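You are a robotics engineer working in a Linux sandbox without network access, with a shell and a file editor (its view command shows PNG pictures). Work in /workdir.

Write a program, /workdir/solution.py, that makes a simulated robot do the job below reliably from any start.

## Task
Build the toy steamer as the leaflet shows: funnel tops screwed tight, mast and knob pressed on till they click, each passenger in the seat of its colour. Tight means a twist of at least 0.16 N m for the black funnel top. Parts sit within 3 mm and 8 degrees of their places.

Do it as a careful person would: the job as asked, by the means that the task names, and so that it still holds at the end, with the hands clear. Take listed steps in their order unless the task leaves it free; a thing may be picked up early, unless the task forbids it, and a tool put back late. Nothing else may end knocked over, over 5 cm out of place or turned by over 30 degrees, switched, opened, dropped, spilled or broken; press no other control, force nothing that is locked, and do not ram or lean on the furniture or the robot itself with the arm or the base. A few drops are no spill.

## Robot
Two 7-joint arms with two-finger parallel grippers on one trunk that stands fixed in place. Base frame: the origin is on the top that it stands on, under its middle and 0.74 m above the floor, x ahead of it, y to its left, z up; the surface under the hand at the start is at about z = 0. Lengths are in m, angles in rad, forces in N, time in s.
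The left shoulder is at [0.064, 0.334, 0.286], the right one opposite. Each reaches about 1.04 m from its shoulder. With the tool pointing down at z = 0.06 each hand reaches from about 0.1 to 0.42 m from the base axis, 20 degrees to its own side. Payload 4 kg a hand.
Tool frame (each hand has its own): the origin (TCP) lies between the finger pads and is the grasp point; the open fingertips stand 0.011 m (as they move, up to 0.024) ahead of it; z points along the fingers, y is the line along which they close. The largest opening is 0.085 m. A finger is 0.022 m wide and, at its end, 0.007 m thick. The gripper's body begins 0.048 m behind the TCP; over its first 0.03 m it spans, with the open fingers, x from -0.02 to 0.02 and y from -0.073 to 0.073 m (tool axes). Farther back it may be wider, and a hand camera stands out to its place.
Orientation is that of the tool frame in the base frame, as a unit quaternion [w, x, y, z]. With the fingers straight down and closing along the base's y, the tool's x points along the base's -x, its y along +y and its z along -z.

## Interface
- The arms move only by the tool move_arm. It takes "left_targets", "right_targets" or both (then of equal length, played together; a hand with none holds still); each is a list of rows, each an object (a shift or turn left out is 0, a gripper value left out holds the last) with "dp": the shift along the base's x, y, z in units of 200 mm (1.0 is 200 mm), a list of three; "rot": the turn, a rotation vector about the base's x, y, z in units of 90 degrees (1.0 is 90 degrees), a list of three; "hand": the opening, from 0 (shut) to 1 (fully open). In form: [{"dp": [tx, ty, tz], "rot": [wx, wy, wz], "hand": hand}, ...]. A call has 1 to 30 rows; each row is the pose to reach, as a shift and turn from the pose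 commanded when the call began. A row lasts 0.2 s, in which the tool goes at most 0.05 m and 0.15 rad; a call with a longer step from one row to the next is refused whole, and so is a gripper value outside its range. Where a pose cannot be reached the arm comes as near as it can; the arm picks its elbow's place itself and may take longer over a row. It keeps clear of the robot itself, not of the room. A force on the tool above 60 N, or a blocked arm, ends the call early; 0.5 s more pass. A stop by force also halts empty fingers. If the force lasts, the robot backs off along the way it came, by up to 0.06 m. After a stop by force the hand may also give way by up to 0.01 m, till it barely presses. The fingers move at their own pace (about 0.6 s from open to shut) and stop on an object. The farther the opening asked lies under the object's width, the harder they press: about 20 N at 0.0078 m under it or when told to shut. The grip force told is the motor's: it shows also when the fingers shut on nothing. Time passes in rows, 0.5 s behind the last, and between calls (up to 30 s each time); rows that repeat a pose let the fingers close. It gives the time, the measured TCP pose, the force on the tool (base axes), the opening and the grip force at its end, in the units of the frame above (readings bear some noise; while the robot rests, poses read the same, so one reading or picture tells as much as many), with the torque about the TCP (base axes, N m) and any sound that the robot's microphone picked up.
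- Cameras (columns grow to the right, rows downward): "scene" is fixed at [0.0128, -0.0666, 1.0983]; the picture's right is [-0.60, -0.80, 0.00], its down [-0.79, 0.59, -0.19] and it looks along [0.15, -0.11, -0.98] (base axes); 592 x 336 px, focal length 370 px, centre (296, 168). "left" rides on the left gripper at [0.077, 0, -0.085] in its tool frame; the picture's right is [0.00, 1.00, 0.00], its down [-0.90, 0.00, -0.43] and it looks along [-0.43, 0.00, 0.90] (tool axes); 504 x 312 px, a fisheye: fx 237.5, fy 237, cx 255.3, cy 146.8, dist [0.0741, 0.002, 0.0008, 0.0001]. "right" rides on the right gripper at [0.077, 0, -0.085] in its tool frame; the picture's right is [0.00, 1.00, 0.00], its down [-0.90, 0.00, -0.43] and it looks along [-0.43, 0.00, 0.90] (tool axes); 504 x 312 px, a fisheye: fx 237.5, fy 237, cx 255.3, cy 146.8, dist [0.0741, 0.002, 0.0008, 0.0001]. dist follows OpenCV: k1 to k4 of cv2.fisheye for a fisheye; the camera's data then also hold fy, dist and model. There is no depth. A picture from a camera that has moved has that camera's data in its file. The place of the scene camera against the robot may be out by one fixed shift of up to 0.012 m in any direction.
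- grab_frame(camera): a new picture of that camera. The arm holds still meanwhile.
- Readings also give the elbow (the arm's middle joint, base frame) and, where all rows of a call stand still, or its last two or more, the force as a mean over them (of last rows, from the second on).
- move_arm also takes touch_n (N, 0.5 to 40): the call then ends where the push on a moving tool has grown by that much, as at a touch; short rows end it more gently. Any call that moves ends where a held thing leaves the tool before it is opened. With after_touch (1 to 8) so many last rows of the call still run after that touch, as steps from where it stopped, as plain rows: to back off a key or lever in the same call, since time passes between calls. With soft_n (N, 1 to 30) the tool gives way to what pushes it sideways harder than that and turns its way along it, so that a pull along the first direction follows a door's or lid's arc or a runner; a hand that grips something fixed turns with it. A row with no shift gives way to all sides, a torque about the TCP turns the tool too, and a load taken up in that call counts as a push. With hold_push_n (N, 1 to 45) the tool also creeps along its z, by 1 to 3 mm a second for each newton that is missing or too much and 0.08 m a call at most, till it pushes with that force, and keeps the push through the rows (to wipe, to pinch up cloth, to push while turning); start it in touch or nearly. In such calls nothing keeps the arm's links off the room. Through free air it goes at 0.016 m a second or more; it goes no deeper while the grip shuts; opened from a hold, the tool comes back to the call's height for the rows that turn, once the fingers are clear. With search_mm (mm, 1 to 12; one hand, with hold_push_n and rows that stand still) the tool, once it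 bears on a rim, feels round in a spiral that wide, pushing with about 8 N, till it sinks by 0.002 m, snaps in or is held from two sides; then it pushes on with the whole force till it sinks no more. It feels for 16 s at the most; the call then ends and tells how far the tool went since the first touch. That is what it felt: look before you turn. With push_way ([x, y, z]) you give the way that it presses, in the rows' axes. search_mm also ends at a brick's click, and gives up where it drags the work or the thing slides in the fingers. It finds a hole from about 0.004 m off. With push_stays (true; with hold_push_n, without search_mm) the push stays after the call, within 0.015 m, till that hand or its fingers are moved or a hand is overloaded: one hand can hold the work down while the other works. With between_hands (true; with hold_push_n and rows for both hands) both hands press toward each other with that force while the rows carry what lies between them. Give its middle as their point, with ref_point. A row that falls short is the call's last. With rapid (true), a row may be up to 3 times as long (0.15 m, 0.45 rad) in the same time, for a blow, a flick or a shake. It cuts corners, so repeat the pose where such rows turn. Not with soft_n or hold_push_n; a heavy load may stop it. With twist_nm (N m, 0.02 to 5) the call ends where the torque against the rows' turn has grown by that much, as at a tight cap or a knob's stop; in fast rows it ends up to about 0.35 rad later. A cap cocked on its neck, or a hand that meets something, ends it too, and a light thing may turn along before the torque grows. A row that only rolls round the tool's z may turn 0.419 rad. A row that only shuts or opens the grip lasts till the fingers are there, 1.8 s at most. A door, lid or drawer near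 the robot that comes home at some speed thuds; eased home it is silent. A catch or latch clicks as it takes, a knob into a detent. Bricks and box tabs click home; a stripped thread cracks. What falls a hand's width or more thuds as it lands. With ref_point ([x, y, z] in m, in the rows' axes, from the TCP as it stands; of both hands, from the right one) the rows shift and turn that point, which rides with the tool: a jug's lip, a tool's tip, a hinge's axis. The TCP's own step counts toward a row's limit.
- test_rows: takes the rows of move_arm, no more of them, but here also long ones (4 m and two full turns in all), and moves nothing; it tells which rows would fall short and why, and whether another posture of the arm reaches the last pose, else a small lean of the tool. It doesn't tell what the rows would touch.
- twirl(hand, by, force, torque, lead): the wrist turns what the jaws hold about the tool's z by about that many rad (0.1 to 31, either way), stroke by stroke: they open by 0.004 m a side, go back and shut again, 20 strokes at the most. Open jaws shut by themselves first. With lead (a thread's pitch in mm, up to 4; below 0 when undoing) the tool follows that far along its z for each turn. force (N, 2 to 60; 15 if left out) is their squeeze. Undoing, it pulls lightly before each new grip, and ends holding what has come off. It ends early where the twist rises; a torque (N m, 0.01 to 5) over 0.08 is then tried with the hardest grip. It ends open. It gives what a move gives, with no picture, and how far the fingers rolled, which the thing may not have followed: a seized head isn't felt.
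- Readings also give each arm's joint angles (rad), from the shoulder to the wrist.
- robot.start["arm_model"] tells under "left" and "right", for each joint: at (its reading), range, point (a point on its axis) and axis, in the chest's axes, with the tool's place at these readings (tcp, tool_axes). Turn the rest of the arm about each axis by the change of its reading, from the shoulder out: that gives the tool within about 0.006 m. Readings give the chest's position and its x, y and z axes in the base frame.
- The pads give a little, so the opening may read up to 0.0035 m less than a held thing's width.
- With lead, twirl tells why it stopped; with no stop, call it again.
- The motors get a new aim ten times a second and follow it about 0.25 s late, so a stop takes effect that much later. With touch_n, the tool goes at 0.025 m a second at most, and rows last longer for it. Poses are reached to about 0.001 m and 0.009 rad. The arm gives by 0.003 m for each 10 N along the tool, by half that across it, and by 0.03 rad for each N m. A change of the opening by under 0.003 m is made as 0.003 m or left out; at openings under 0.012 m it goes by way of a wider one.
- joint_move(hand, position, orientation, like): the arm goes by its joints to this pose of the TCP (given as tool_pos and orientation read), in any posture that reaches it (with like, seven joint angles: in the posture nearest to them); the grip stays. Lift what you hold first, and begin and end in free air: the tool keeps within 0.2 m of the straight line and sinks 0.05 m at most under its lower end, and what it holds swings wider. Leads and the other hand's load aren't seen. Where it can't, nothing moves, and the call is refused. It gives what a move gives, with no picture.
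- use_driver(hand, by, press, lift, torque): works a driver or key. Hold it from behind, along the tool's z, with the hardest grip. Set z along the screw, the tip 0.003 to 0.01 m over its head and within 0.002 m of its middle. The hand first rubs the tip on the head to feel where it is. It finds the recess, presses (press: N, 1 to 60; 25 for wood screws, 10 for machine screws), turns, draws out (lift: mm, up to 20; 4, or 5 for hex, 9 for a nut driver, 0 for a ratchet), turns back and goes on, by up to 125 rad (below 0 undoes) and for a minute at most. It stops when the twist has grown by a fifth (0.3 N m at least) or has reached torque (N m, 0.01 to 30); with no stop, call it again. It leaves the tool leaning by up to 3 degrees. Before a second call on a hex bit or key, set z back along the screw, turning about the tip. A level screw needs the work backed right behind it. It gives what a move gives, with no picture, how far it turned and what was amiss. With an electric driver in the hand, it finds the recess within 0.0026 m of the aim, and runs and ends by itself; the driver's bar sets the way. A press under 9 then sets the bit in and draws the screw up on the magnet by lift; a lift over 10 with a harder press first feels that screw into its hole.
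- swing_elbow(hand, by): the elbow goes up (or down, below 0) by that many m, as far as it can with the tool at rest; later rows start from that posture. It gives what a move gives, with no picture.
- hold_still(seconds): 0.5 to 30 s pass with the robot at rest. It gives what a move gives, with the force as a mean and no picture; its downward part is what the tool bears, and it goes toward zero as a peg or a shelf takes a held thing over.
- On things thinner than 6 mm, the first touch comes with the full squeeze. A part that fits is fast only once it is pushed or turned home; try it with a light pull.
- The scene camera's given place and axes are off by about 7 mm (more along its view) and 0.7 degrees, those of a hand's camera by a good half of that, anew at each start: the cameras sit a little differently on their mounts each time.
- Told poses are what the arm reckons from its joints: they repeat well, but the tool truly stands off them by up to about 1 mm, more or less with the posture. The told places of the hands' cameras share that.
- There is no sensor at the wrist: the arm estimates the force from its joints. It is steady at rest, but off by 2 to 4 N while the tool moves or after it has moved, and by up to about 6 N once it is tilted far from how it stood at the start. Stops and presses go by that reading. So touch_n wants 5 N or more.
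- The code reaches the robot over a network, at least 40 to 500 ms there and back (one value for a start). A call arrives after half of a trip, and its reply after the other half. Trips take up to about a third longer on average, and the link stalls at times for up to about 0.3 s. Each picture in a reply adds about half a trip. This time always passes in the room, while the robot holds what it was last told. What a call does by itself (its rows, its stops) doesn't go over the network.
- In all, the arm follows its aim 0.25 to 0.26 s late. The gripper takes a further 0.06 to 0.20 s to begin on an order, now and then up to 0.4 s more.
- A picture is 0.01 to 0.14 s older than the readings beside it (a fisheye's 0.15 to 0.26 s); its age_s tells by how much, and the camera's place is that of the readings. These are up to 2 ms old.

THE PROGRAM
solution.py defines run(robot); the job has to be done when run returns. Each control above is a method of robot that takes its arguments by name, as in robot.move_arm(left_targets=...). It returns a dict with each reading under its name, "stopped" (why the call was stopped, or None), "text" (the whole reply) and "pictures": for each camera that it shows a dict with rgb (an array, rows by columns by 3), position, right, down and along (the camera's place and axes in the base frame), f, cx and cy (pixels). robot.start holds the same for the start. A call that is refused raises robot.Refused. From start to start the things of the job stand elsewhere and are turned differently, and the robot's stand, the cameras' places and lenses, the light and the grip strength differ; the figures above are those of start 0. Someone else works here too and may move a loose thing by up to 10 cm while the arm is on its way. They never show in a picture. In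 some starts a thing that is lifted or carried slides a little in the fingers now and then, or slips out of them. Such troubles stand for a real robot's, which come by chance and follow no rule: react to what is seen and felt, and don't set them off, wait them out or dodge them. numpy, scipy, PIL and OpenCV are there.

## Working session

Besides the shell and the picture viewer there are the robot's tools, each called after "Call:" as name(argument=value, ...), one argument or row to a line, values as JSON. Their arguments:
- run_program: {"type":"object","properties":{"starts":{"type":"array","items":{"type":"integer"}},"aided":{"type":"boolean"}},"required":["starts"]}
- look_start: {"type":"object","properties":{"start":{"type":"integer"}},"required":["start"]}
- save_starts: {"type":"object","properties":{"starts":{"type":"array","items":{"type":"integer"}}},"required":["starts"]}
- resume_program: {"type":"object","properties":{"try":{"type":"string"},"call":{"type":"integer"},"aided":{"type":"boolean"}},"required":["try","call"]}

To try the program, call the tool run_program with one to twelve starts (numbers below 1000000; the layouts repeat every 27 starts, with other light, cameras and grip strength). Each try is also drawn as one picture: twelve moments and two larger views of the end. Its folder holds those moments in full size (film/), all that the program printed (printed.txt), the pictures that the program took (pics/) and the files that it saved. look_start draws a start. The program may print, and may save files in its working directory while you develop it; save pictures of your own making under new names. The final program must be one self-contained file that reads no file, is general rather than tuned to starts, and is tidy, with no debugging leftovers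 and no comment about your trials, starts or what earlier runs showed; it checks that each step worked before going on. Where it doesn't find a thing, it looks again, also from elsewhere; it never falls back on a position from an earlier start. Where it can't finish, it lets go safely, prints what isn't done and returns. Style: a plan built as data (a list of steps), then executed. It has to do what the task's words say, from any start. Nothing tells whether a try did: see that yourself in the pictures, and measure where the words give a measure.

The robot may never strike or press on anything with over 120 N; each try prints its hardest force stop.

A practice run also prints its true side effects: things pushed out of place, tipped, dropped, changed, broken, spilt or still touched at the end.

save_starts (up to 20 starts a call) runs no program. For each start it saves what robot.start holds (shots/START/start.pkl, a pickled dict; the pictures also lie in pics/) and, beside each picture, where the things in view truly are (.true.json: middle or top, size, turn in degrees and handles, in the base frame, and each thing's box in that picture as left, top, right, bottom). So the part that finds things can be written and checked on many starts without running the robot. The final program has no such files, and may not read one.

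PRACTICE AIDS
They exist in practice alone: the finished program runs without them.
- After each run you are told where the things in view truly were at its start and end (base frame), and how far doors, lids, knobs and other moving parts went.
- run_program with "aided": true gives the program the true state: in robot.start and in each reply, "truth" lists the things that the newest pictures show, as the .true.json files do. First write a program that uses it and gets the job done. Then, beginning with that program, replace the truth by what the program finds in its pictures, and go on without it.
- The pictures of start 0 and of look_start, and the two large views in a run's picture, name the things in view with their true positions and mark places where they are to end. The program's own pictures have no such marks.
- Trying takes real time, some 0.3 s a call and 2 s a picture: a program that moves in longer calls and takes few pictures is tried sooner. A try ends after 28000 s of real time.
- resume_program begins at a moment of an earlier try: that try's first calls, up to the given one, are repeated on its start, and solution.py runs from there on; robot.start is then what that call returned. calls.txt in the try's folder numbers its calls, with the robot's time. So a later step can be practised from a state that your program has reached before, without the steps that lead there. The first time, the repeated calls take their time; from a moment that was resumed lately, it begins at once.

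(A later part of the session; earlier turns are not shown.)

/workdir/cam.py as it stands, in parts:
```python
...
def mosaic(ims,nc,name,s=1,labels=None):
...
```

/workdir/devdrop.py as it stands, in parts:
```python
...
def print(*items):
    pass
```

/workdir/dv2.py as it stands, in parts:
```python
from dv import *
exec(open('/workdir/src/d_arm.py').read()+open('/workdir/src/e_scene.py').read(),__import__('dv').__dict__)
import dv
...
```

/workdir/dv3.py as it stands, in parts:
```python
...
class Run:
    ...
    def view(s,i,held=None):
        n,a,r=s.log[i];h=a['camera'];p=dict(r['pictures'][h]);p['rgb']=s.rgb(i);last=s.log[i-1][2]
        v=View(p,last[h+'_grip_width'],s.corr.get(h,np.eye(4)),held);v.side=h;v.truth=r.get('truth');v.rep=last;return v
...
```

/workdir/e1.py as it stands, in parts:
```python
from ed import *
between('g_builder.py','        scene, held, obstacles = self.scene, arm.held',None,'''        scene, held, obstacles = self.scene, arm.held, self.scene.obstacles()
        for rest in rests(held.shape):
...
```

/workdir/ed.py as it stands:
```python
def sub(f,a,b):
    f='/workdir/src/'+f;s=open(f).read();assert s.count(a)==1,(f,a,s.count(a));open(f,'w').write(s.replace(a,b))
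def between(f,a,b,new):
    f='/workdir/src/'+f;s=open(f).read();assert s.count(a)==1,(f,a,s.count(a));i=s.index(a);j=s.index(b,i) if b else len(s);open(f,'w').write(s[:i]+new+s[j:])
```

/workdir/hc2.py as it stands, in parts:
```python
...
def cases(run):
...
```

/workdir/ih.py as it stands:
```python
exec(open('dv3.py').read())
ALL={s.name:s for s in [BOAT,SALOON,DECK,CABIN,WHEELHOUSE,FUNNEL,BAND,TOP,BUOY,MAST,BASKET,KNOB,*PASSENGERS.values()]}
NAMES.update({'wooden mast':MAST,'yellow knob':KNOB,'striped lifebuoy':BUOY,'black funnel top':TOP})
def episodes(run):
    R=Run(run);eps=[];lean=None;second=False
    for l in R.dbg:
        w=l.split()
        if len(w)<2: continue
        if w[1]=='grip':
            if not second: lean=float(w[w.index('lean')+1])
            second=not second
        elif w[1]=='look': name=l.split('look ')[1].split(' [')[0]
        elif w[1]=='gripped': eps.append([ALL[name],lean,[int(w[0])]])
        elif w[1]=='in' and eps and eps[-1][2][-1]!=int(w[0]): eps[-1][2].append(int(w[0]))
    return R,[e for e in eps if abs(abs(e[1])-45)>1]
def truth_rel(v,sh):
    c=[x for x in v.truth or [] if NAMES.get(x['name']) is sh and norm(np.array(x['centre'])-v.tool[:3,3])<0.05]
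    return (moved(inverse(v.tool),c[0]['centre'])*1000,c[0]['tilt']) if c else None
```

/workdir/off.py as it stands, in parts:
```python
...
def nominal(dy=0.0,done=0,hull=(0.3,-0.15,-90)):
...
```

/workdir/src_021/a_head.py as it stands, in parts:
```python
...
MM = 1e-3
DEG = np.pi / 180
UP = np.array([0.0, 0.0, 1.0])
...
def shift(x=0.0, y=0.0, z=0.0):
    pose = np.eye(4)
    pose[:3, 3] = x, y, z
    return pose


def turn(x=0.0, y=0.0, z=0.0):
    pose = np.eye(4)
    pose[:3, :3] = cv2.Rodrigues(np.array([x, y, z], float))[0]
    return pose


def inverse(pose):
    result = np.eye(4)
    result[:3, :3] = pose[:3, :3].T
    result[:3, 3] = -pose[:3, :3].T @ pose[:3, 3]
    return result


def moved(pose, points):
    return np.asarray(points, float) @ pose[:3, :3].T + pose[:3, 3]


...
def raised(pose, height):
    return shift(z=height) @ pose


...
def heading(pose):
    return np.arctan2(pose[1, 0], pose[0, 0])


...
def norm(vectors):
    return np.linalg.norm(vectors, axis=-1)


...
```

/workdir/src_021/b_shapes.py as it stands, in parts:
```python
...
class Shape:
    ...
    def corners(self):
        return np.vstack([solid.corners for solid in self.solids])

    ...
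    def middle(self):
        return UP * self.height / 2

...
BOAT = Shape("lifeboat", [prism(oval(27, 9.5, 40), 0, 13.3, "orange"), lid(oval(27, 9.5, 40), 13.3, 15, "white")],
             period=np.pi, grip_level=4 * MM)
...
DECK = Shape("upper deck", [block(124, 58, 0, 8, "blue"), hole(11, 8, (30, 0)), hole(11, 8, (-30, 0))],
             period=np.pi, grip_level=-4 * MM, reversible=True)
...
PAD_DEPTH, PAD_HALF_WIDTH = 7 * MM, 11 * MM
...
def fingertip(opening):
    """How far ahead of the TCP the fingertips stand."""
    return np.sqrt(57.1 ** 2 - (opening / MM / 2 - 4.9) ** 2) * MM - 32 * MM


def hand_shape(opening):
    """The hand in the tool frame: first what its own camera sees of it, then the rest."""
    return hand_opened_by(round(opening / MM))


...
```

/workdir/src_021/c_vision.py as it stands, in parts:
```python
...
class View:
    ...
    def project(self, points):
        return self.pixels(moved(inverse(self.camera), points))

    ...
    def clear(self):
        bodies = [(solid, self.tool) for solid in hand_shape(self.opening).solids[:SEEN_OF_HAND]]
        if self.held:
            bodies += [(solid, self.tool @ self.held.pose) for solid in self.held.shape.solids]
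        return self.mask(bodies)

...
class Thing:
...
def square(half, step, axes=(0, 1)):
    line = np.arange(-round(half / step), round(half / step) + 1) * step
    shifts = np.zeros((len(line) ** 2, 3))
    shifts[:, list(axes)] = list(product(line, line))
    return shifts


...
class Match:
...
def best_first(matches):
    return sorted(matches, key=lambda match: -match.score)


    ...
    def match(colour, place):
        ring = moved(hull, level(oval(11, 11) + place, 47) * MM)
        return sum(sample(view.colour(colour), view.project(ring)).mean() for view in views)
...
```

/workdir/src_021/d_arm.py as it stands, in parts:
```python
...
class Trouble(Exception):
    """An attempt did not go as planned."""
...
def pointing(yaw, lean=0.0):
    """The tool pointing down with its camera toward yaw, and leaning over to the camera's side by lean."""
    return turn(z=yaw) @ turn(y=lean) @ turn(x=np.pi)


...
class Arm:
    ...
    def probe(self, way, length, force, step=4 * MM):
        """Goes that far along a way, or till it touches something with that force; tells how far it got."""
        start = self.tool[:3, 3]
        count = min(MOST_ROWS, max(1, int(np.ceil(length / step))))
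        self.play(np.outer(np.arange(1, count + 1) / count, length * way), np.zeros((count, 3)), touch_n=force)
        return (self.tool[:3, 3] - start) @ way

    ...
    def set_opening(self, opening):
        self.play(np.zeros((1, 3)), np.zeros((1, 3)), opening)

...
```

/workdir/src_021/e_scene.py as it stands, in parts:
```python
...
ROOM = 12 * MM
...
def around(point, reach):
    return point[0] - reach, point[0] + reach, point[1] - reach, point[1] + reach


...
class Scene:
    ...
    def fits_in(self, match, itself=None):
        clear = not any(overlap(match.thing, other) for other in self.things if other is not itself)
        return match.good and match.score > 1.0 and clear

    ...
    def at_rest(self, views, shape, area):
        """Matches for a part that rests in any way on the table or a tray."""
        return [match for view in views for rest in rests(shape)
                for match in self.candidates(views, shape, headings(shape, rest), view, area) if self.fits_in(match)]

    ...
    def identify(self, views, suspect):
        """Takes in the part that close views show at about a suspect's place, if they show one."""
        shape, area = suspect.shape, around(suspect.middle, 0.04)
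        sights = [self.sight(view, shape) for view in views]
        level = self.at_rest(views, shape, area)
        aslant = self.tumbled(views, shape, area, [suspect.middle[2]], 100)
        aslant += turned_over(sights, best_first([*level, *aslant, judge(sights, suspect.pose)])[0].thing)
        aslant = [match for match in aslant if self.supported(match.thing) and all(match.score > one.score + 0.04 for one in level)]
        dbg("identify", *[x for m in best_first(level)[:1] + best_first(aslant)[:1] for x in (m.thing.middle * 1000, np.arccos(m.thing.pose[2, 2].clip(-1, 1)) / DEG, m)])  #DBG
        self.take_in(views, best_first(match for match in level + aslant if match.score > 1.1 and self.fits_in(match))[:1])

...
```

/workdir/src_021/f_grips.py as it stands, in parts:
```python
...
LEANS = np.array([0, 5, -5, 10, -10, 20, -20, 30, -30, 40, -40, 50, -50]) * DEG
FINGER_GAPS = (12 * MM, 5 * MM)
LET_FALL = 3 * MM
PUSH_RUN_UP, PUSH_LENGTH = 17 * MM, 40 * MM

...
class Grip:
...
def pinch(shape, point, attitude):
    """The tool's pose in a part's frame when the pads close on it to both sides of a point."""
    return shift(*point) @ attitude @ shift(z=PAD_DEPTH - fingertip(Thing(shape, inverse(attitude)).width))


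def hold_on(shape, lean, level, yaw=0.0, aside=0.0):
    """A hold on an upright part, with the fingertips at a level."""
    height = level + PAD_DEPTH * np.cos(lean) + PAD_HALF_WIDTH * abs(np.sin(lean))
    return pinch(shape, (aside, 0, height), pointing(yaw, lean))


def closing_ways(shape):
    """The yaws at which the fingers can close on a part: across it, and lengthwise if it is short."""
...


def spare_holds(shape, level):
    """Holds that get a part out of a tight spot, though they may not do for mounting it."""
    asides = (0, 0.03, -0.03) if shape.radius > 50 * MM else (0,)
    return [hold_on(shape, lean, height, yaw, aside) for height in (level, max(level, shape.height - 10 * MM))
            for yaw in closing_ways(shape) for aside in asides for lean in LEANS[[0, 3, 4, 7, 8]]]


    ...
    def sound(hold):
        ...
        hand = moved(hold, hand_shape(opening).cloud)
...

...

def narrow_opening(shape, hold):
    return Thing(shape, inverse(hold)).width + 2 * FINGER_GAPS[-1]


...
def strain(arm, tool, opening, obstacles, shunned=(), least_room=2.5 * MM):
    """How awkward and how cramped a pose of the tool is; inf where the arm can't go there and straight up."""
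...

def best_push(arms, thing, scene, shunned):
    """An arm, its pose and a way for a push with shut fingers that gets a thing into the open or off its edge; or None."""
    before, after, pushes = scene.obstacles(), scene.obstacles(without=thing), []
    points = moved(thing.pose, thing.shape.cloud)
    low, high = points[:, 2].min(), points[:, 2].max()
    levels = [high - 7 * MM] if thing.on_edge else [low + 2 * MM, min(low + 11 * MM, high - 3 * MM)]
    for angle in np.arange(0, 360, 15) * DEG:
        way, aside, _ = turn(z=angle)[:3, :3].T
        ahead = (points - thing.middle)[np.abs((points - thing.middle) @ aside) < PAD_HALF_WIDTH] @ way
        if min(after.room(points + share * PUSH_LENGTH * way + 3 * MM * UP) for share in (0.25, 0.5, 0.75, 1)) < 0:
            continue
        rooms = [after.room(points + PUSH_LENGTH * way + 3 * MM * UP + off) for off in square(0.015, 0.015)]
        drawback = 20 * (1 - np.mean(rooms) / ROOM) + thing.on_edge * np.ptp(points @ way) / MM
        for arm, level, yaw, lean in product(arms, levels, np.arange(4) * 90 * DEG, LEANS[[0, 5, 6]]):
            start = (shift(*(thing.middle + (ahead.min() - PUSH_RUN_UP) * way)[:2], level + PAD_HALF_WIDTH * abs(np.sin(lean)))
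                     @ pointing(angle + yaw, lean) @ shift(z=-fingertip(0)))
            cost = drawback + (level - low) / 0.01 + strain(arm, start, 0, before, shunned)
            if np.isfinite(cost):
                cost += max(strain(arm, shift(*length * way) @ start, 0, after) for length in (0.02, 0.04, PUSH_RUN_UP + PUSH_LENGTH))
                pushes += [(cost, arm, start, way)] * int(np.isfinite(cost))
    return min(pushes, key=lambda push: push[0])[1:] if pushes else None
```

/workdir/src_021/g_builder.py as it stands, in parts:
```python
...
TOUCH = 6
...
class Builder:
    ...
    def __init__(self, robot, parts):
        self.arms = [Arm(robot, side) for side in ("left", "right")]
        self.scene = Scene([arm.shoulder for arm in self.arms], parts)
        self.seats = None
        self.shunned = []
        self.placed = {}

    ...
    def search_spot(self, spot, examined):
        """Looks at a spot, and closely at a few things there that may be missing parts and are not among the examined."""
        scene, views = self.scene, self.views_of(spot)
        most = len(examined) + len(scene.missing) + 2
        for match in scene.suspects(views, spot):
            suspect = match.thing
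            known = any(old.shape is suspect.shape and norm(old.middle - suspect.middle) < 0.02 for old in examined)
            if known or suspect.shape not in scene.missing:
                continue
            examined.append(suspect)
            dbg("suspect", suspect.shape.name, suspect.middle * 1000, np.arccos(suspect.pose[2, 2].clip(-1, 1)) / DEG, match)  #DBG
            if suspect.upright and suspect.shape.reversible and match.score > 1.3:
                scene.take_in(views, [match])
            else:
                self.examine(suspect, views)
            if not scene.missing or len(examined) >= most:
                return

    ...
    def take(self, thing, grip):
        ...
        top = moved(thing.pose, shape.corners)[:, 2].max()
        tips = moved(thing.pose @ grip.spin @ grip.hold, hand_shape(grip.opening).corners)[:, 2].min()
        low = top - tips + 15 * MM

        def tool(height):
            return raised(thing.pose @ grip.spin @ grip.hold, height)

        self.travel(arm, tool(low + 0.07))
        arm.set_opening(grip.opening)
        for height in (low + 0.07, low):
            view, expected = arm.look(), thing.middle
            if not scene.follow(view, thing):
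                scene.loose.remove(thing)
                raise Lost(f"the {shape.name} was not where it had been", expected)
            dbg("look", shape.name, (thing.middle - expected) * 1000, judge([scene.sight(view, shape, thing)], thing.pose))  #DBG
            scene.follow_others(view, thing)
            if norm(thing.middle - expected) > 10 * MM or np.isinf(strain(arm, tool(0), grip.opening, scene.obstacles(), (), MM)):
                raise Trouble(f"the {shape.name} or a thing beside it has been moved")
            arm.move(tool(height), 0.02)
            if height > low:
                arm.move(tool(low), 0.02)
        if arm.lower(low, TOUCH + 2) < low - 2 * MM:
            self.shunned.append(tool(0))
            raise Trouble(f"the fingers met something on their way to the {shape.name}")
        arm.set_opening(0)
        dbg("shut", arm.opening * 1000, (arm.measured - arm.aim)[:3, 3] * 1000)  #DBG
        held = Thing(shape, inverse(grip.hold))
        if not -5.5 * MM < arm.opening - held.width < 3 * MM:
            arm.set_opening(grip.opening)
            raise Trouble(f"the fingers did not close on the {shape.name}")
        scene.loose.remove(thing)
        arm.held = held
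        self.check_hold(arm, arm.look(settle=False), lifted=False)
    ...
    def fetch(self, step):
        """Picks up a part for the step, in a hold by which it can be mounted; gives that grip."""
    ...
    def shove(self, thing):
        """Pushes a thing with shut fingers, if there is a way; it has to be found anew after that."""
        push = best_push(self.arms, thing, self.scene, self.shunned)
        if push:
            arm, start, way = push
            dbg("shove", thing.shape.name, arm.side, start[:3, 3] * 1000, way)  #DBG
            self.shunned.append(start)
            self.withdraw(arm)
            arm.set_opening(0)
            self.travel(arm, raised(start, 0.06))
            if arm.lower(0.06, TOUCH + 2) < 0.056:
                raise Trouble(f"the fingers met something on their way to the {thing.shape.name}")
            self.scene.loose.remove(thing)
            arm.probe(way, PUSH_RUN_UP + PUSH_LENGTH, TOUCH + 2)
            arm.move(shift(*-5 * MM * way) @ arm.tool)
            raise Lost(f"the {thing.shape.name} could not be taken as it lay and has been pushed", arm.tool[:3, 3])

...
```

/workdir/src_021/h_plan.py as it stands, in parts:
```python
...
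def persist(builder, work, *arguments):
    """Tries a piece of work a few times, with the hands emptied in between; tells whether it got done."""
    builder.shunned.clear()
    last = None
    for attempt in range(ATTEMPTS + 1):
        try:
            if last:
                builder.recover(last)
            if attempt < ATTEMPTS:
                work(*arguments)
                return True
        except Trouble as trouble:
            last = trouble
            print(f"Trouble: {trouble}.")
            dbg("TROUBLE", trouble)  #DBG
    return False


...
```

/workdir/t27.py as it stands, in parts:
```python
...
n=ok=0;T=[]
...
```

```bash
cd /workdir; cat t27.py
```

```text
# kinematic Monte Carlo of fetch(): part at random rest/place; counts regrasps.  args: seed N mode(up|any) [steps]
exec(open('off.py').read())
import sys
rng=np.random.default_rng(int(sys.argv[1]));N=int(sys.argv[2]);mode=sys.argv[3];KS=eval(sys.argv[4]) if len(sys.argv)>4 else list(range(20))
def take(self,thing,grip): self.scene.loose.remove(thing);grip.arm.held=Thing(thing.shape,inverse(grip.hold));self.n.append(grip.arm.side[0])
def set_down(self,arm,goal):
    g=shift(*rng.normal(0,0.002,2),-moved(goal,arm.held.shape.corners)[:,2].min())@goal;self.scene.loose.append(Thing(arm.held.shape,g));arm.held=None;self.n[-1]+='%d'%round(np.arccos(g[2,2].clip(-1,1))/DEG)
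def shove(self,th):
    p=best_push(self.arms,th,self.scene,self.shunned)
    if p:
        self.n.append('push');m=th.middle+p[2]*PUSH_LENGTH
        if th.on_edge: th.pose=shift(*m[:2],self.scene.floor(m))@turn(z=heading(th.pose))
        else: th.pose=shift(*p[2]*PUSH_LENGTH)@th.pose
        raise Lost('',m)
Builder.shove=shove;Builder.take=take;Builder.set_down=set_down
n=ok=0;T=[]
while n<N:
    k=int(rng.choice(KS));B,plan=nominal(rng.choice([-0.05,0,0.05]),done=k,hull=(rng.uniform(0.3,0.315),rng.uniform(-0.18,-0.15),rng.uniform(-93,-87)));S=B.scene;st=plan[k];th=S.loose[0];sh=th.shape;B.n=[]
    RS=rests(sh);RS=[r for j,r in enumerate(RS) if not (j==1 and sh in (BOAT,SALOON,DECK)) and not (r[2,2]<-0.9 and sh in (MAST,KNOB)) and not (j==2 and sh is DECK)]
    r=RS[0] if mode=='up' or len(RS)==1 else RS[rng.integers(1,len(RS))]
    sh_=rng.uniform(0,1)*(mode!='up');a=rng.uniform(0,2*np.pi);xy=(1-sh_)*th.position[:2]+sh_*S.hull.position[:2]+rng.uniform(0.03,0.1)*np.array([np.cos(a),np.sin(a)])
    th.pose=shift(*xy,S.floor(xy))@turn(z=rng.uniform(-np.pi,np.pi))@r
    pts=moved(raised(th.pose,0.003),sh.cloud)
    if S.obstacles(without=th).room(pts)<0.0005: continue
    for o in S.loose[1:]:
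        if o.shape is sh: S.loose.remove(o);S.parts.remove(sh)
    n+=1;t0=time.time()
    res='FAIL'
    for _ in range(4):
        try: B.fetch(st);res='ok';ok+=1;break
        except Lost: pass
        except Trouble as e: break
    T.append(time.time()-t0)
    if res!='ok' or len(B.n)>4 or 'push' in B.n and not r[2,2]**2<0.1 or T[-1]>60: print(res,k,sh.name,((xy-[0,S.trays[0].position[1]-0.195])*1000).round(),'t%d'%round(np.arccos(r[2,2].clip(-1,1))/DEG),'room %.0f'%(1000*S.obstacles(without=th).room(pts)),B.n,round(T[-1]),flush=True)
print(ok,'of',n,'time',np.mean(T).round(1),np.max(T).round(1))
```

```bash
cd /workdir; sec(){ awk -v n="$2" '/=====/{on=0} $0 ~ "DROP "n{on=1} on' runs/021_start$1/dbg.txt | grep -v -E 'cross|in hand|line up|gripped|hull \[' | cut -c1-130 | awk '{k=$0; sub(/^ *[0-9]+ /,"",k); if(k!=p)print; p=k}' | tail -n +${3:-16} | head -${4:-30}; echo; }; sec 49 "funnel share" 18 40; sec 52 knob 17 50; echo; grep -h -A1 ' identify' runs/021*/dbg.txt | grep -v '^--' | awk '/identify/{if(l)print l; l=$0; next} /seen/{l=""; next} {if(l)print l; l=""}' | cut -c1-140; grep -h -B0 -A6 ' hunt' runs/019*/dbg.txt runs/020*/dbg.txt | grep seen | cut -c1-90
```

```text
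 529   >> move_arm None stopped in row 4 (left hand): the held thing left the tool; the commanded pose is now the measured one
 529 TROUBLE the funnel slipped out of the fingers
 530 hunt [ 0.42 -0.06  0.  ] ['funnel']
 537 suspect funnel [391.11 -77.56  14.65] 90.00 [1.00 e0.89 c0.97]
 556 identify [390.84 -77.82  14.65] 90.00 [1.00 e0.92 c0.62]
 556 seen funnel [390.84 -77.82  14.65] 90.00 [1.00 e0.92 c0.62] True
 556 grip right [402.4  -90.36  31.71] yaw 132.66 lean -45.00 open 53.30 cost 6.65
 556 grip right [424.42 -89.5   37.06] yaw -75.00 lean 45.00 open 53.30 cost 6.65
 561 look funnel [0.49 0.21 0.  ] [1.00 e0.96 c0.99]
 565 look funnel [ 0.09 -0.86  0.  ] [1.00 e0.86 c0.99]
 568 shut 27.50 [ 0.17 -0.2  -0.36]
 572 REFUSED joint_move it found no way there; nothing moved
 581 grip left [420.   -73.02  36.26] yaw -45.00 lean -0.00 open 53.30 cost 0.00
 581 grip left [ 300.03 -161.97  114.26] yaw -60.11 lean -0.00 open 53.30 cost 0.00
 586 look funnel [-0.64  1.18  0.  ] [1.00 e0.99 c0.98]
 590 look funnel [-0.02  0.17  0.  ] [1.00 e0.98 c0.90]
 593 shut 29.70 [-0.42 -0.16 -0.21]
 596   >> joint_move None stopped (left hand): the held thing left the tool; the commanded pose is now the measured one
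 597 TROUBLE the funnel slipped out of the fingers
 598 hunt [ 0.4 -0.1  0. ] ['funnel']
 605 suspect funnel [380.29 -63.38  14.65] 90.00 [1.00 e0.92 c0.98]
 624 identify [379.91 -63.67  14.65] 90.00 [1.00 e0.90 c0.63]
 624 seen funnel [379.91 -63.67  14.65] 90.00 [1.00 e0.90 c0.63] True
 624 shove funnel right [379.91 -24.32  26.89] [-0. -1.  0.]
 630 TROUBLE the funnel could not be taken as it lay and has been pushed
 631 hunt [ 0.38 -0.08  0.  ] ['funnel']
 638 suspect funnel [ 379.07 -116.05   14.65] 90.00 [1.00 e0.96 c1.00]
 657 identify [ 378.58 -116.14   14.65] 90.00 [1.00 e0.91 c0.62]
 657 seen funnel [ 378.58 -116.14   14.65] 90.00 [1.00 e0.91 c0.62] True
 657 TROUBLE there is no way to take the funnel to its place
 658 FAILED funnel

 789 grip left [424.06 -58.37  29.53] yaw 75.00 lean 45.00 open 45.60 cost 6.14
 793 look knob [-1.74  0.6   0.  ] [1.00 e0.94 c1.00]
 797 look knob [-0.55  0.23  0.  ] [1.00 e0.86 c1.00]
 800 shut 20.80 [-0.22 -0.14  0.19]
 804   >> joint_move None stopped (left hand): the held thing left the tool; the commanded pose is now the measured one
 805 TROUBLE the knob slipped out of the fingers
 806 hunt [ 0.43 -0.06  0.  ] ['knob']
 813 suspect knob [370.8  -84.11  10.85] 0.00 [1.00 e0.96 c1.00]
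 832 identify [371.42 -84.93  10.8 ] 90.00 [1.00 e0.89 c0.99]
 832 seen knob [371.42 -84.93  10.8 ] 90.00 [1.00 e0.89 c0.99] True
 832 TROUBLE there is no way to take the knob to its place
 833 FAILED knob


 242 identify [ 457.91 -284.14   17.  ] 90.00 [1.00 e0.69 c0.68]
 702 identify [ 215.66 -345.15    8.9 ] 90.00 [1.00 e0.62 c0.72]
 730 identify
 756 identify
 781 identify [ 215.92 -345.5     8.9 ] 90.00 [1.00 e0.64 c0.74]
 815 identify
  72 seen funnel [ 26.78 191.71  17.  ] 0.00 [1.00 e0.99 c0.93] True
  66 seen funnel [ 82.4  152.22  17.  ] 0.00 [1.00 e0.99 c0.98] True
 491 seen mast [ 400.56 -386.09    8.  ] 90.00 [1.00 e0.97 c1.00] True
  66 seen funnel [ 31.48 195.3   17.  ] 0.00 [1.00 e1.00 c0.92] True
  72 seen funnel [  2.75 227.76  17.  ] 0.00 [1.00 e0.98 c0.94] True
  72 seen funnel [ 26.98 191.69  17.  ] 0.00 [1.00 e0.99 c0.93] True
  66 seen funnel [ 82.35 152.16  17.  ] 0.00 [1.00 e1.00 c0.98] True
  66 seen funnel [ 31.55 195.29  17.  ] 0.00 [1.00 e1.00 c0.92] True
  72 seen funnel [  2.57 227.77  17.  ] 0.00 [1.00 e0.98 c0.94] True
 316 seen funnel [ 99.93 242.51  14.65] 90.00 [1.00 e0.95 c0.83] True
```

```bash
cd /workdir; cat > /tmp/e.py <<'EOF'
from ed import *
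between('f_grips.py','def spare_holds(','def narrow_opening(','''def sound(shape, hold):
    """Whether a hold has the pads on the part's widest zone and the rest of the hand clear of the part."""
    widest = shape.corners[norm(shape.corners[:, :2]) > shape.radius - (2 * MM if shape.period else 0.7 * MM), 2]
    waist = moved(inverse(hold), np.outer(np.linspace(widest.min() + MM, widest.max() - MM, 20), UP))
    opening = narrow_opening(shape, hold)
    on_pad = np.minimum(PAD_HALF_WIDTH - np.abs(waist[:, 0]), fingertip(opening - 2 * FINGER_GAPS[-1]) - waist[:, 2])
    hand = moved(hold, hand_shape(opening).cloud)
    return on_pad.max() > 4 * MM and not any(solid.holds(hand, 3 * MM).any() for solid in shape.solids if not solid.flat)


def spare_holds(shape, level):
    """Holds that get a part out of a tight spot, though they may not do for mounting it."""
    asides = (0, 0.03, -0.03) if shape.radius > 50 * MM else (0,)
    high = shape.height - 10 * MM
    levels = [level, high] if high > level and sound(shape, hold_on(shape, 0, high)) else [level]
    return [hold_on(shape, lean, height, yaw, aside)
            for height, yaw, aside, lean in product(levels, closing_ways(shape), asides, LEANS[[0, 3, 4, 7, 8]])]


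@lru_cache(maxsize=None)
def tilting_holds(shape):
    """Holds from all round a part, some of which let it be given a quarter turn."""
    ways = [turn(z=yaw) for yaw in closing_ways(shape)] + [turn(x=np.pi / 2)] * int(shape.height < 60 * MM)
    offsets = np.array([0, 1, -1]) * min(5 * MM, max(2 * shape.radius, shape.height) / 7)
    holds = [pinch(shape, shape.middle + moved(way, (aside, 0, up)), way @ pointing(0, lean * DEG))
             for way, lean, aside, up in product(ways, np.arange(-180, 180, 15), offsets, offsets)]
    return [hold for hold in holds if sound(shape, hold)]


''')
between('f_grips.py','def best_push(',None,'''def push_ways(thing, scene):
    """The headings and lengths by which a thing can be slid, each with how bad a place it ends in; the best first."""
    obstacles, ways = scene.obstacles(without=thing), []
    points = moved(raised(thing.pose, 3 * MM), thing.shape.cloud)
    tightest = min(0, obstacles.room(points)) - 2 * MM
    angles = np.arange(0, 360, 15) * DEG
    for angle in np.r_[angles, angles + heading(scene.hull.pose)]:
        way = turn(z=angle)[:3, 0]
        for length in PUSH_LENGTHS:
            if any(obstacles.room(points + (length - back) * way) < tightest for back in (0.03, 0.02, 0.01, 0)):
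                break
            rooms = [obstacles.room(points + length * way + off) for off in square(0.015, 0.015)]
            drawback = 20 * (1 - np.mean(rooms) / ROOM) + length / 0.04 + thing.on_edge * np.ptp(points @ way) / MM
            ways.append((drawback, angle, length))
    return sorted(ways)


def best_push(arms, thing, scene, shunned):
    """An arm, its pose, a way and a length for a push with shut fingers that frees a thing or tips it over; or None."""
    before, after = scene.obstacles(), scene.obstacles(without=thing)
    points = moved(thing.pose, thing.shape.cloud)
    low, high = points[:, 2].min(), points[:, 2].max()
    levels = [high - 7 * MM] if thing.on_edge else [low + 2 * MM, min(low + 11 * MM, high - 3 * MM)]
    least, best = np.inf, None
    for drawback, angle, length in push_ways(thing, scene):
        way, aside, _ = turn(z=angle)[:3, :3].T
        behind = ((points - thing.middle)[np.abs((points - thing.middle) @ aside) < PAD_HALF_WIDTH] @ way).min() - RUN_UP
        for arm, level, yaw, lean in product(arms, levels, np.arange(4) * 90 * DEG, LEANS[[0, 5, 6]]) if drawback < least else []:
            start = (shift(*(thing.middle + behind * way)[:2], level + PAD_HALF_WIDTH * abs(np.sin(lean)))
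                     @ pointing(angle + yaw, lean) @ shift(z=-fingertip(0)))
            cost = drawback + (level - low) / 0.01 + strain(arm, start, 0, before, shunned, MM)
            if cost < least:
                cost += max(strain(arm, shift(*gone * way) @ start, 0, after, (), MM)
                            for gone in np.arange(RUN_UP + length, 0, -0.02))
                least, best = (cost, (arm, start, way, RUN_UP + length)) if cost < least else (least, best)
    return best


''')
sub('f_grips.py','PUSH_RUN_UP, PUSH_LENGTH = 17 * MM, 40 * MM','RUN_UP, PUSH_LENGTHS = 17 * MM, (0.04, 0.08, 0.12, 0.16)')
sub('g_builder.py','arm, start, way = push','arm, start, way, length = push')
sub('g_builder.py','arm.probe(way, PUSH_RUN_UP + PUSH_LENGTH, TOUCH + 2)','arm.probe(way, length, TOUCH + 2)')
sub('g_builder.py','start[:3, 3] * 1000, way)  #DBG','start[:3, 3] * 1000, way, length)  #DBG')
sub('g_builder.py','suspect.shape.reversible and match.score > 1.3:','suspect.shape.reversible and match.on_edges > 0.9:')
sub('g_builder.py','''            arm.set_opening(grip.opening)
            raise Trouble(f"the fingers did not close''','''            self.shunned.append(tool(0))
            arm.set_opening(grip.opening)
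            raise Trouble(f"the fingers did not close''')
sub('e_scene.py','if match.score > 1.1 and self.fits_in(match))[:1])','if self.fits_in(match))[:1])')
EOF
python /tmp/e.py; python undef.py; sed -i 's/p\[2\]\*PUSH_LENGTH/p[2]*(p[3]-RUN_UP)/g' t27.py
cat > t33.py <<'EOF'
exec(open('t27.py').read().split('n=ok=0')[0].replace("rng=np.random.default_rng(int(sys.argv[1]));N=int(sys.argv[2]);mode=sys.argv[3];KS=eval(sys.argv[4]) if len(sys.argv)>4 else list(range(20))","rng=np.random.default_rng(0)"))
C=[(18,0,(.306,-.152,-89),(250.5,-286.2,9),90,18),(3,0,(.313,-.162,-92),(401.4,-22,4),0,-67),(18,0,(.31,-.163,-90),(328.2,-261.5,64.5),1,0),(7,0,(.3,-.15,-90),(102.6,267.2,14.65),90,-113),
(6,0,(.3,-.15,-90),(378.6,-116.1,14.65),90,40),(6,0,(.3,-.15,-90),(379.9,-63.7,14.65),90,40),(15,0,(.297,-.149,-95),(371.4,-84.9,10.8),90,30),(17,-.05,(.306,-.162,-92),(218.8,-332.3,8.9),90,108),(3,0,(.31,-.163,-90),(292,54,14),10,-147)]
for c in [C[int(i)] for i in sys.argv[1:]]:
    k,dy,hull,p,tilt,yaw=c;B,plan=nominal(dy,done=k,hull=hull);S=B.scene;th=S.loose[0];B.n=[]
    th.pose=shift(*np.array(p)*MM)@turn(z=yaw*DEG)@(turn(y=tilt*DEG) if tilt!=10 else turn(y=-tilt*DEG))@shift(*-th.shape.middle);t0=time.time();res='FAIL'
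    for o in S.loose[1:]:
        if o.shape is th.shape: S.loose.remove(o);S.parts.remove(o.shape)
    room=S.obstacles(without=th).room(moved(raised(th.pose,0.003),th.shape.cloud))
    for _ in range(4):
        try: B.fetch(plan[k]);res='ok';break
        except Lost as l: B.n.append((l.place*1000).round()[:2].tolist())
        except Trouble as e: break
    print(res,th.shape.name,p,'room %.1f'%(room*1000),B.n,round(time.time()-t0),flush=True)
EOF
(python t33.py 0 1 2 3 > o1.txt 2>&1 &); python t33.py 4 5 6 7 8; sleep 5; cat o1.txt
```

```text
undefined set()
unused {'__getattr__'}
attrs? set()
ok funnel (378.6, -116.1, 14.65) room -1.3 ['push', [379.0, -276.0], 'l0', 'l'] 16
ok funnel (379.9, -63.7, 14.65) room -0.0 ['push', [401.0, 14.0], 'l0', 'l'] 10
FAIL knob (371.4, -84.9, 10.8) room -3.0 [] 12
ok purple passenger (218.8, -332.3, 8.9) room 12.0 ['push', [228.0, -371.0], 'r90', 'r0', 'l'] 9
ok upper deck (292, 54, 14) room -13.5 ['l0', 'l'] 1
ok yellow passenger (250.5, -286.2, 9) room -8.7 ['l90', 'l0', 'l'] 12
ok upper deck (401.4, -22, 4) room -2.6 ['push', [429.0, -51.0], 'l'] 1
FAIL yellow passenger (328.2, -261.5, 64.5) room -4.9 [] 10
FAIL funnel (102.6, 267.2, 14.65) room -19.0 [] 6
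```

```bash
cd /workdir; cat > /tmp/e.py <<'EOF'
from ed import *
between('f_grips.py','    least, best = np.inf, None\n    for drawback',None,'''    styles = list(product(arms, levels, (0, 7 * MM, -7 * MM), np.arange(4) * 90 * DEG, LEANS[[0, 5, 6]]))
    least, best = np.inf, None
    for drawback, angle, length in push_ways(thing, scene):
        way, aside, _ = turn(z=angle)[:3, :3].T
        behind = ((points - thing.middle)[np.abs((points - thing.middle) @ aside) < PAD_HALF_WIDTH] @ way).min() - RUN_UP
        for arm, level, offset, yaw, lean in styles if drawback < least else []:
            start = (shift(*(thing.middle + behind * way + offset * aside)[:2], level + PAD_HALF_WIDTH * abs(np.sin(lean)))
                     @ pointing(angle + yaw, lean) @ shift(z=-fingertip(0)))
            cost = drawback + (level - low) / 0.01 + abs(offset) / 0.002 + strain(arm, start, 0, before, shunned, MM)
            if cost < least:
                cost += max(strain(arm, shift(*gone * way) @ start, 0, after, (), MM)
                            for gone in np.arange(RUN_UP + length, 0, -0.02))
                least, best = (cost, (arm, start, way, RUN_UP + length)) if cost < least else (least, best)
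    return best


''')
EOF
python /tmp/e.py; (python t33.py 0 1 2 3 > o1.txt 2>&1 &); python t33.py 4 5 6 7 8; sleep 5; cat o1.txt
cat > t34.py <<'EOF'
# false boat on the battens in close views
exec(open('hc2.py').read())
for run,i in (('021_start40',107),('021_start49',68),('021_start50',98),('021_start51',68)):
  for R,j,sh,V,spot,t,S in cases(run):
    if j!=i: continue
    W=[R.view(k) for k in [k for k in R.frames if k>i][2:6]]
    S.mounted=[x for x in S.mounted if x.shape is not DECK]+[x for x in S.mounted if x.shape is DECK]
    print(run,[x.shape.name for x in S.mounted if x.shape is DECK])
EOF
sed -n 1,5p o1.txt >/dev/null
```

```text
ok funnel (378.6, -116.1, 14.65) room -1.3 ['push', [410.0, -0.0], 'l0', 'l'] 20
ok funnel (379.9, -63.7, 14.65) room -0.0 ['push', [401.0, 14.0], 'l0', 'l'] 18
ok knob (371.4, -84.9, 10.8) room -3.0 ['push', [382.0, 35.0], 'l0', 'l'] 25
ok purple passenger (218.8, -332.3, 8.9) room 12.0 ['push', [228.0, -371.0], 'r90', 'r0', 'l'] 12
ok upper deck (292, 54, 14) room -13.5 ['l0', 'l'] 1
ok yellow passenger (250.5, -286.2, 9) room -8.7 ['l90', 'l0', 'l'] 12
ok upper deck (401.4, -22, 4) room -2.6 ['push', [429.0, -51.0], 'l'] 2
FAIL yellow passenger (328.2, -261.5, 64.5) room -4.9 [] 20
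FAIL funnel (102.6, 267.2, 14.65) room -19.0 [] 13
```

```bash
cd /workdir; cat > t34.py <<'EOF'
# false boat on the battens in close views
exec(open('hc2.py').read())
for run,i,dy in (('021_start40',107,0),('021_start49',68,0),('021_start50',98,.05),('021_start51',68,-.05)):
  for R,j,sh,V,spot,t,S in cases(run):
    if j!=i: continue
    W=[R.view(k) for k in [k for k in R.frames if k>i][2:6]]
    S.mounted.append(Thing(BOAT,shift(*t['centre'])@turn(z=t['yaw']*DEG)@turn(x=t['tilt']*DEG)@shift(*-BOAT.middle)));S.parts.append(BOAT)
    print(run,[(m.thing.middle.round(3),ms(m)) for m in best_first(S.at_rest(V,BOAT,around(spot,.22)))[:2]])
    for y in (0.177,0.213):
        DBG.clear();S.identify(W,Thing(BOAT,shift(.368,y+dy,.014)@turn(x=np.pi/2)@shift(*-BOAT.middle)));S.loose=[]
        print('  ',[[ms(x) if isinstance(x,Match) else x for x in d] for d in DBG[:1]],flush=True)
EOF
python t34.py
```

```text
021_start40 [(array([0.48, 0.28, 0.01]), '[0.72 e0.69 c0.55]'), (array([0.48, 0.28, 0.01]), '[0.72 e0.70 c0.54]')]
   [['identify']]
   [['identify']]
021_start49 []
   [['identify', array([370.43, 176.21,  13.69]), np.float64(168.73823008442957), '[0.24 e0.21 c0.00]']]
   [['identify', array([359.7 , 213.33,  15.38]), np.float64(100.5257022399192), '[0.56 e0.12 c0.04]']]
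021_start50 []
   [['identify']]
   [['identify']]
021_start51 []
   [['identify', array([347.28, 137.58,  13.25]), np.float64(168.4384457262382), '[0.58 e0.55 c0.01]']]
   [['identify', array([348.25, 167.57,  13.18]), np.float64(169.92631883463363), '[0.57 e0.60 c0.01]']]
```

```bash
cd /workdir; grep -l 'hull has been moved' runs/*/dbg.txt; grep -l -i crack runs/*/dbg.txt; cat runs/02[01]*/dbg.txt | grep '>>' | awk '{print $4}' | sort | uniq -c; cat > t35.py <<'EOF'
exec(open('hc2.py').read())
ims=[]
for run,i,p in [('021_start42',327,(437,-403,32)),('021_start34',275,(299,157,19)),('021_start42',149,(457,-92,15))]:
    R=Run(run);ids=[j for j in R.frames if j>i][2:6] if i!=149 else [j for j in R.frames if j>i][:4]
    for j in ids:
        v=R.view(j);c=v.project(np.array(p)*MM);s=220/(90 if i!=149 else 150);M=np.array([[s,0,110-s*c[0]],[0,s,110-s*c[1]]])
        ims.append(cv2.warpAffine(v.rgb,M,(220,220),flags=cv2.INTER_CUBIC).clip(0,255).astype(np.uint8))
mosaic(ims[:8],4,'v/a.png',1)
EOF
python t35.py
```

```text
runs/015_start14/dbg.txt
runs/015_start25/dbg.txt
    468 None
     46 snap
     20 thud
      2 thud,
```

View /workdir/v/a.png

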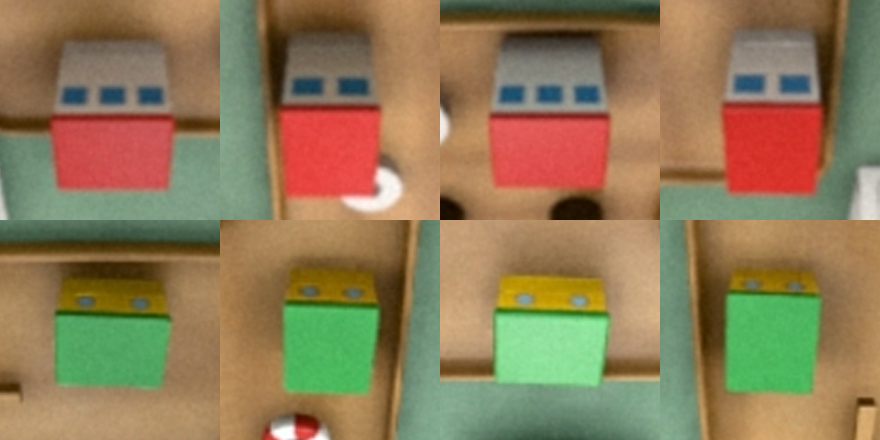

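```bash
cd /workdir; sed -i 's/self\.placed/self.on_hull/g' src/g_builder.py devdrop.py; cat > /tmp/e.py <<'EOF'
from ed import *
sub('h_plan.py','except Trouble as trouble:','except (Trouble, builder.refusal) as trouble:')
sub('g_builder.py','        self.seats = None\n','        self.refusal = robot.Refused\n        self.seats = None\n')
EOF
python /tmp/e.py; ./build.sh final; awk 'length>120{print FILENAME":"FNR": "$0}' src/*.py | grep -v '#DBG'; grep -n '#' solution.py | grep -v '# ----' ; python -m pyflakes solution.py 2>&1 | head
```

```text
2021 solution.py
src/b_shapes.py:117:     return Solid([level(outline, z0), level(outline, z1 - 0.8), level(outline * (1 - 0.8 / outline.max(0)), z1)], *colours)
src/b_shapes.py:234: TRAY = Shape("tray", [prism(rounded(320, 240, 20), TRAY_RIM - 2, TRAY_RIM, "wood", contrast=(1, -0.5, -0.7), spacing=5)],
src/b_shapes.py:238: POLE = Shape("camera pole", [rod(106, 0, 65, count=16, spacing=12), prism(oblong(-90, 32, -34, 34), 65, 700, spacing=20)])
src/b_shapes.py:253: BAND = Shape("funnel band", [lathe([(14.6, 0), (15, 11.9)], "white"), hole(11, 11.9)], grip_level=2.5 * MM, reversible=True)
src/b_shapes.py:255: BUOY = Shape("lifebuoy", [lathe([(15, 0), (16.5, 2), (17, 5.15), (16.5, 8.3), (15, 10.3)], "striped"), hole(11.3, 10.3)],
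src/b_shapes.py:258: BASKET = Shape("basket", [lathe([(12.4, 0), (13.4, 1.5), (13.9, 15.6)], "green", "greenish"), hole(23, 15.6), hole(9, 0)],
src/b_shapes.py:260: KNOB = Shape("knob", [lathe([(8.8, 0), (10.3, 5), (10.8, 10), (10.2, 14), (8.4, 17.5), (5.7, 20.2), (2.4, 21.7)], "yellow"),
src/c_vision.py:251:                                    for sight, pose, (points, pixels, normals, _) in zip(sights, poses_of(trial), found)])
src/c_vision.py:287:     weights = [share ** 2 / norm((sight.view.camera - pose)[:3, 3]) ** 2 + 1e-9 for sight, share in zip(sights, marks[:, 0])]
src/c_vision.py:365:         cells = score.reshape(counts[0] // cell, cell, -1, cell).swapaxes(1, 2).reshape(counts[0] // cell, -1, cell ** 2)
src/c_vision.py:432:         change = adjust([sight], lambda values: [shift(*axes @ values) @ pose], np.array(spreads) * MM, (3, 2, 1.5, 1.5))
src/d_arm.py:79:                     for side in np.arange(-160, 161, 20) * DEG for radius in (0.15, 0.22, 0.32) for lean in (0, 25 * DEG)]
src/e_scene.py:39:     ways = [np.eye(4), turn(y=np.pi / 2)] + [turn(x=np.pi / 2)] * bool(shape.period) + [turn(y=np.pi)] * (not shape.reversible)
src/e_scene.py:80:         return [other for other in sorted(gaps, key=gaps.get) if other is not thing and gaps[other] < thing.shape.radius + 0.04]
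src/e_scene.py:118:             yield fit(sights, pose, resting(shape, pose, lift=8 * MM if shape.radius > 0.05 else 0), (4, 3, 2, 1.5, 1.5))
src/e_scene.py:125:         """Takes in those of the missing parts that stand upright on the table or a tray in the views; each covers an area."""
src/e_scene.py:158:         aslant = [match for match in aslant if self.supported(match.thing) and all(match.score > one.score + 0.04 for one in level)]
src/e_scene.py:182:             found = self.candidates([view], shape, headings(shape, rest), view, around(thing.position, STRAY_REACH), thing)
src/e_scene.py:214:         spots, given = product(np.arange(0.12, 0.48, 0.02), np.arange(min(sides) - 0.08, max(sides) + 0.08, 0.02), [0]), []
src/f_grips.py:8:     """A way for the hand to a pose, as low as is safe: a pose over the start, postures to pass, a pose over the target."""
src/f_grips.py:84:     return on_pad.max() > 4 * MM and not any(solid.holds(hand, 3 * MM).any() for solid in shape.solids if not solid.flat)
src/f_grips.py:169:     """Lists of poses at which to let a thing go on its way to the hull: upright ones, then ones it can be stood up from."""
src/f_grips.py:177:     goals = [[raised(pose, LET_FALL) for pose in scene.resting_at(spot, shape, headings(shape, upright), thing)] for spot in spots]
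src/f_grips.py:182:             goals[index] = [raised(pose, LET_FALL) for pose in scene.resting_at(spot, shape, headings(shape, rest), thing)
src/f_grips.py:183:                             if any(list(usable(arm, shape, [raised(pose, -MM)], holds, obstacles)) for arm, holds in turning)]
src/f_grips.py:214:         behind = ((points - thing.middle)[np.abs((points - thing.middle) @ aside) < PAD_HALF_WIDTH] @ way).min() - RUN_UP
src/f_grips.py:216:             start = (shift(*(thing.middle + behind * way + offset * aside)[:2], level + PAD_HALF_WIDTH * abs(np.sin(lean)))
src/g_builder.py:33:         way = way_across(arm, target, self.scene.obstacles(), ABOVE_ALL_PARTS if self.scene.missing and not arm.held else 0)
src/g_builder.py:142:         """Looks at a spot, and closely at a few things there that may be missing parts and are not among the examined."""
src/g_builder.py:200:             if norm(thing.middle - expected) > 10 * MM or np.isinf(strain(arm, tool(0), grip.opening, scene.obstacles(), (), MM)):
src/g_builder.py:325:             holds = [hold_on(shape, lean, self.grip_level(thing)) for lean in (LEANS[:1] if step.finish == "screw" else LEANS)]
src/g_builder.py:390:         """Looks for a part that went home by feel but does not show there. It stays mounted unless it lies elsewhere."""
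src/g_builder.py:403:         holds = [hold for arm in self.arms for hold in usable(arm, thing.shape, [thing.pose], holds, self.scene.obstacles())]
387:# colour: (hue, hue tolerance, least saturation, greatest saturation)
python3.13: No module named pyflakes
```

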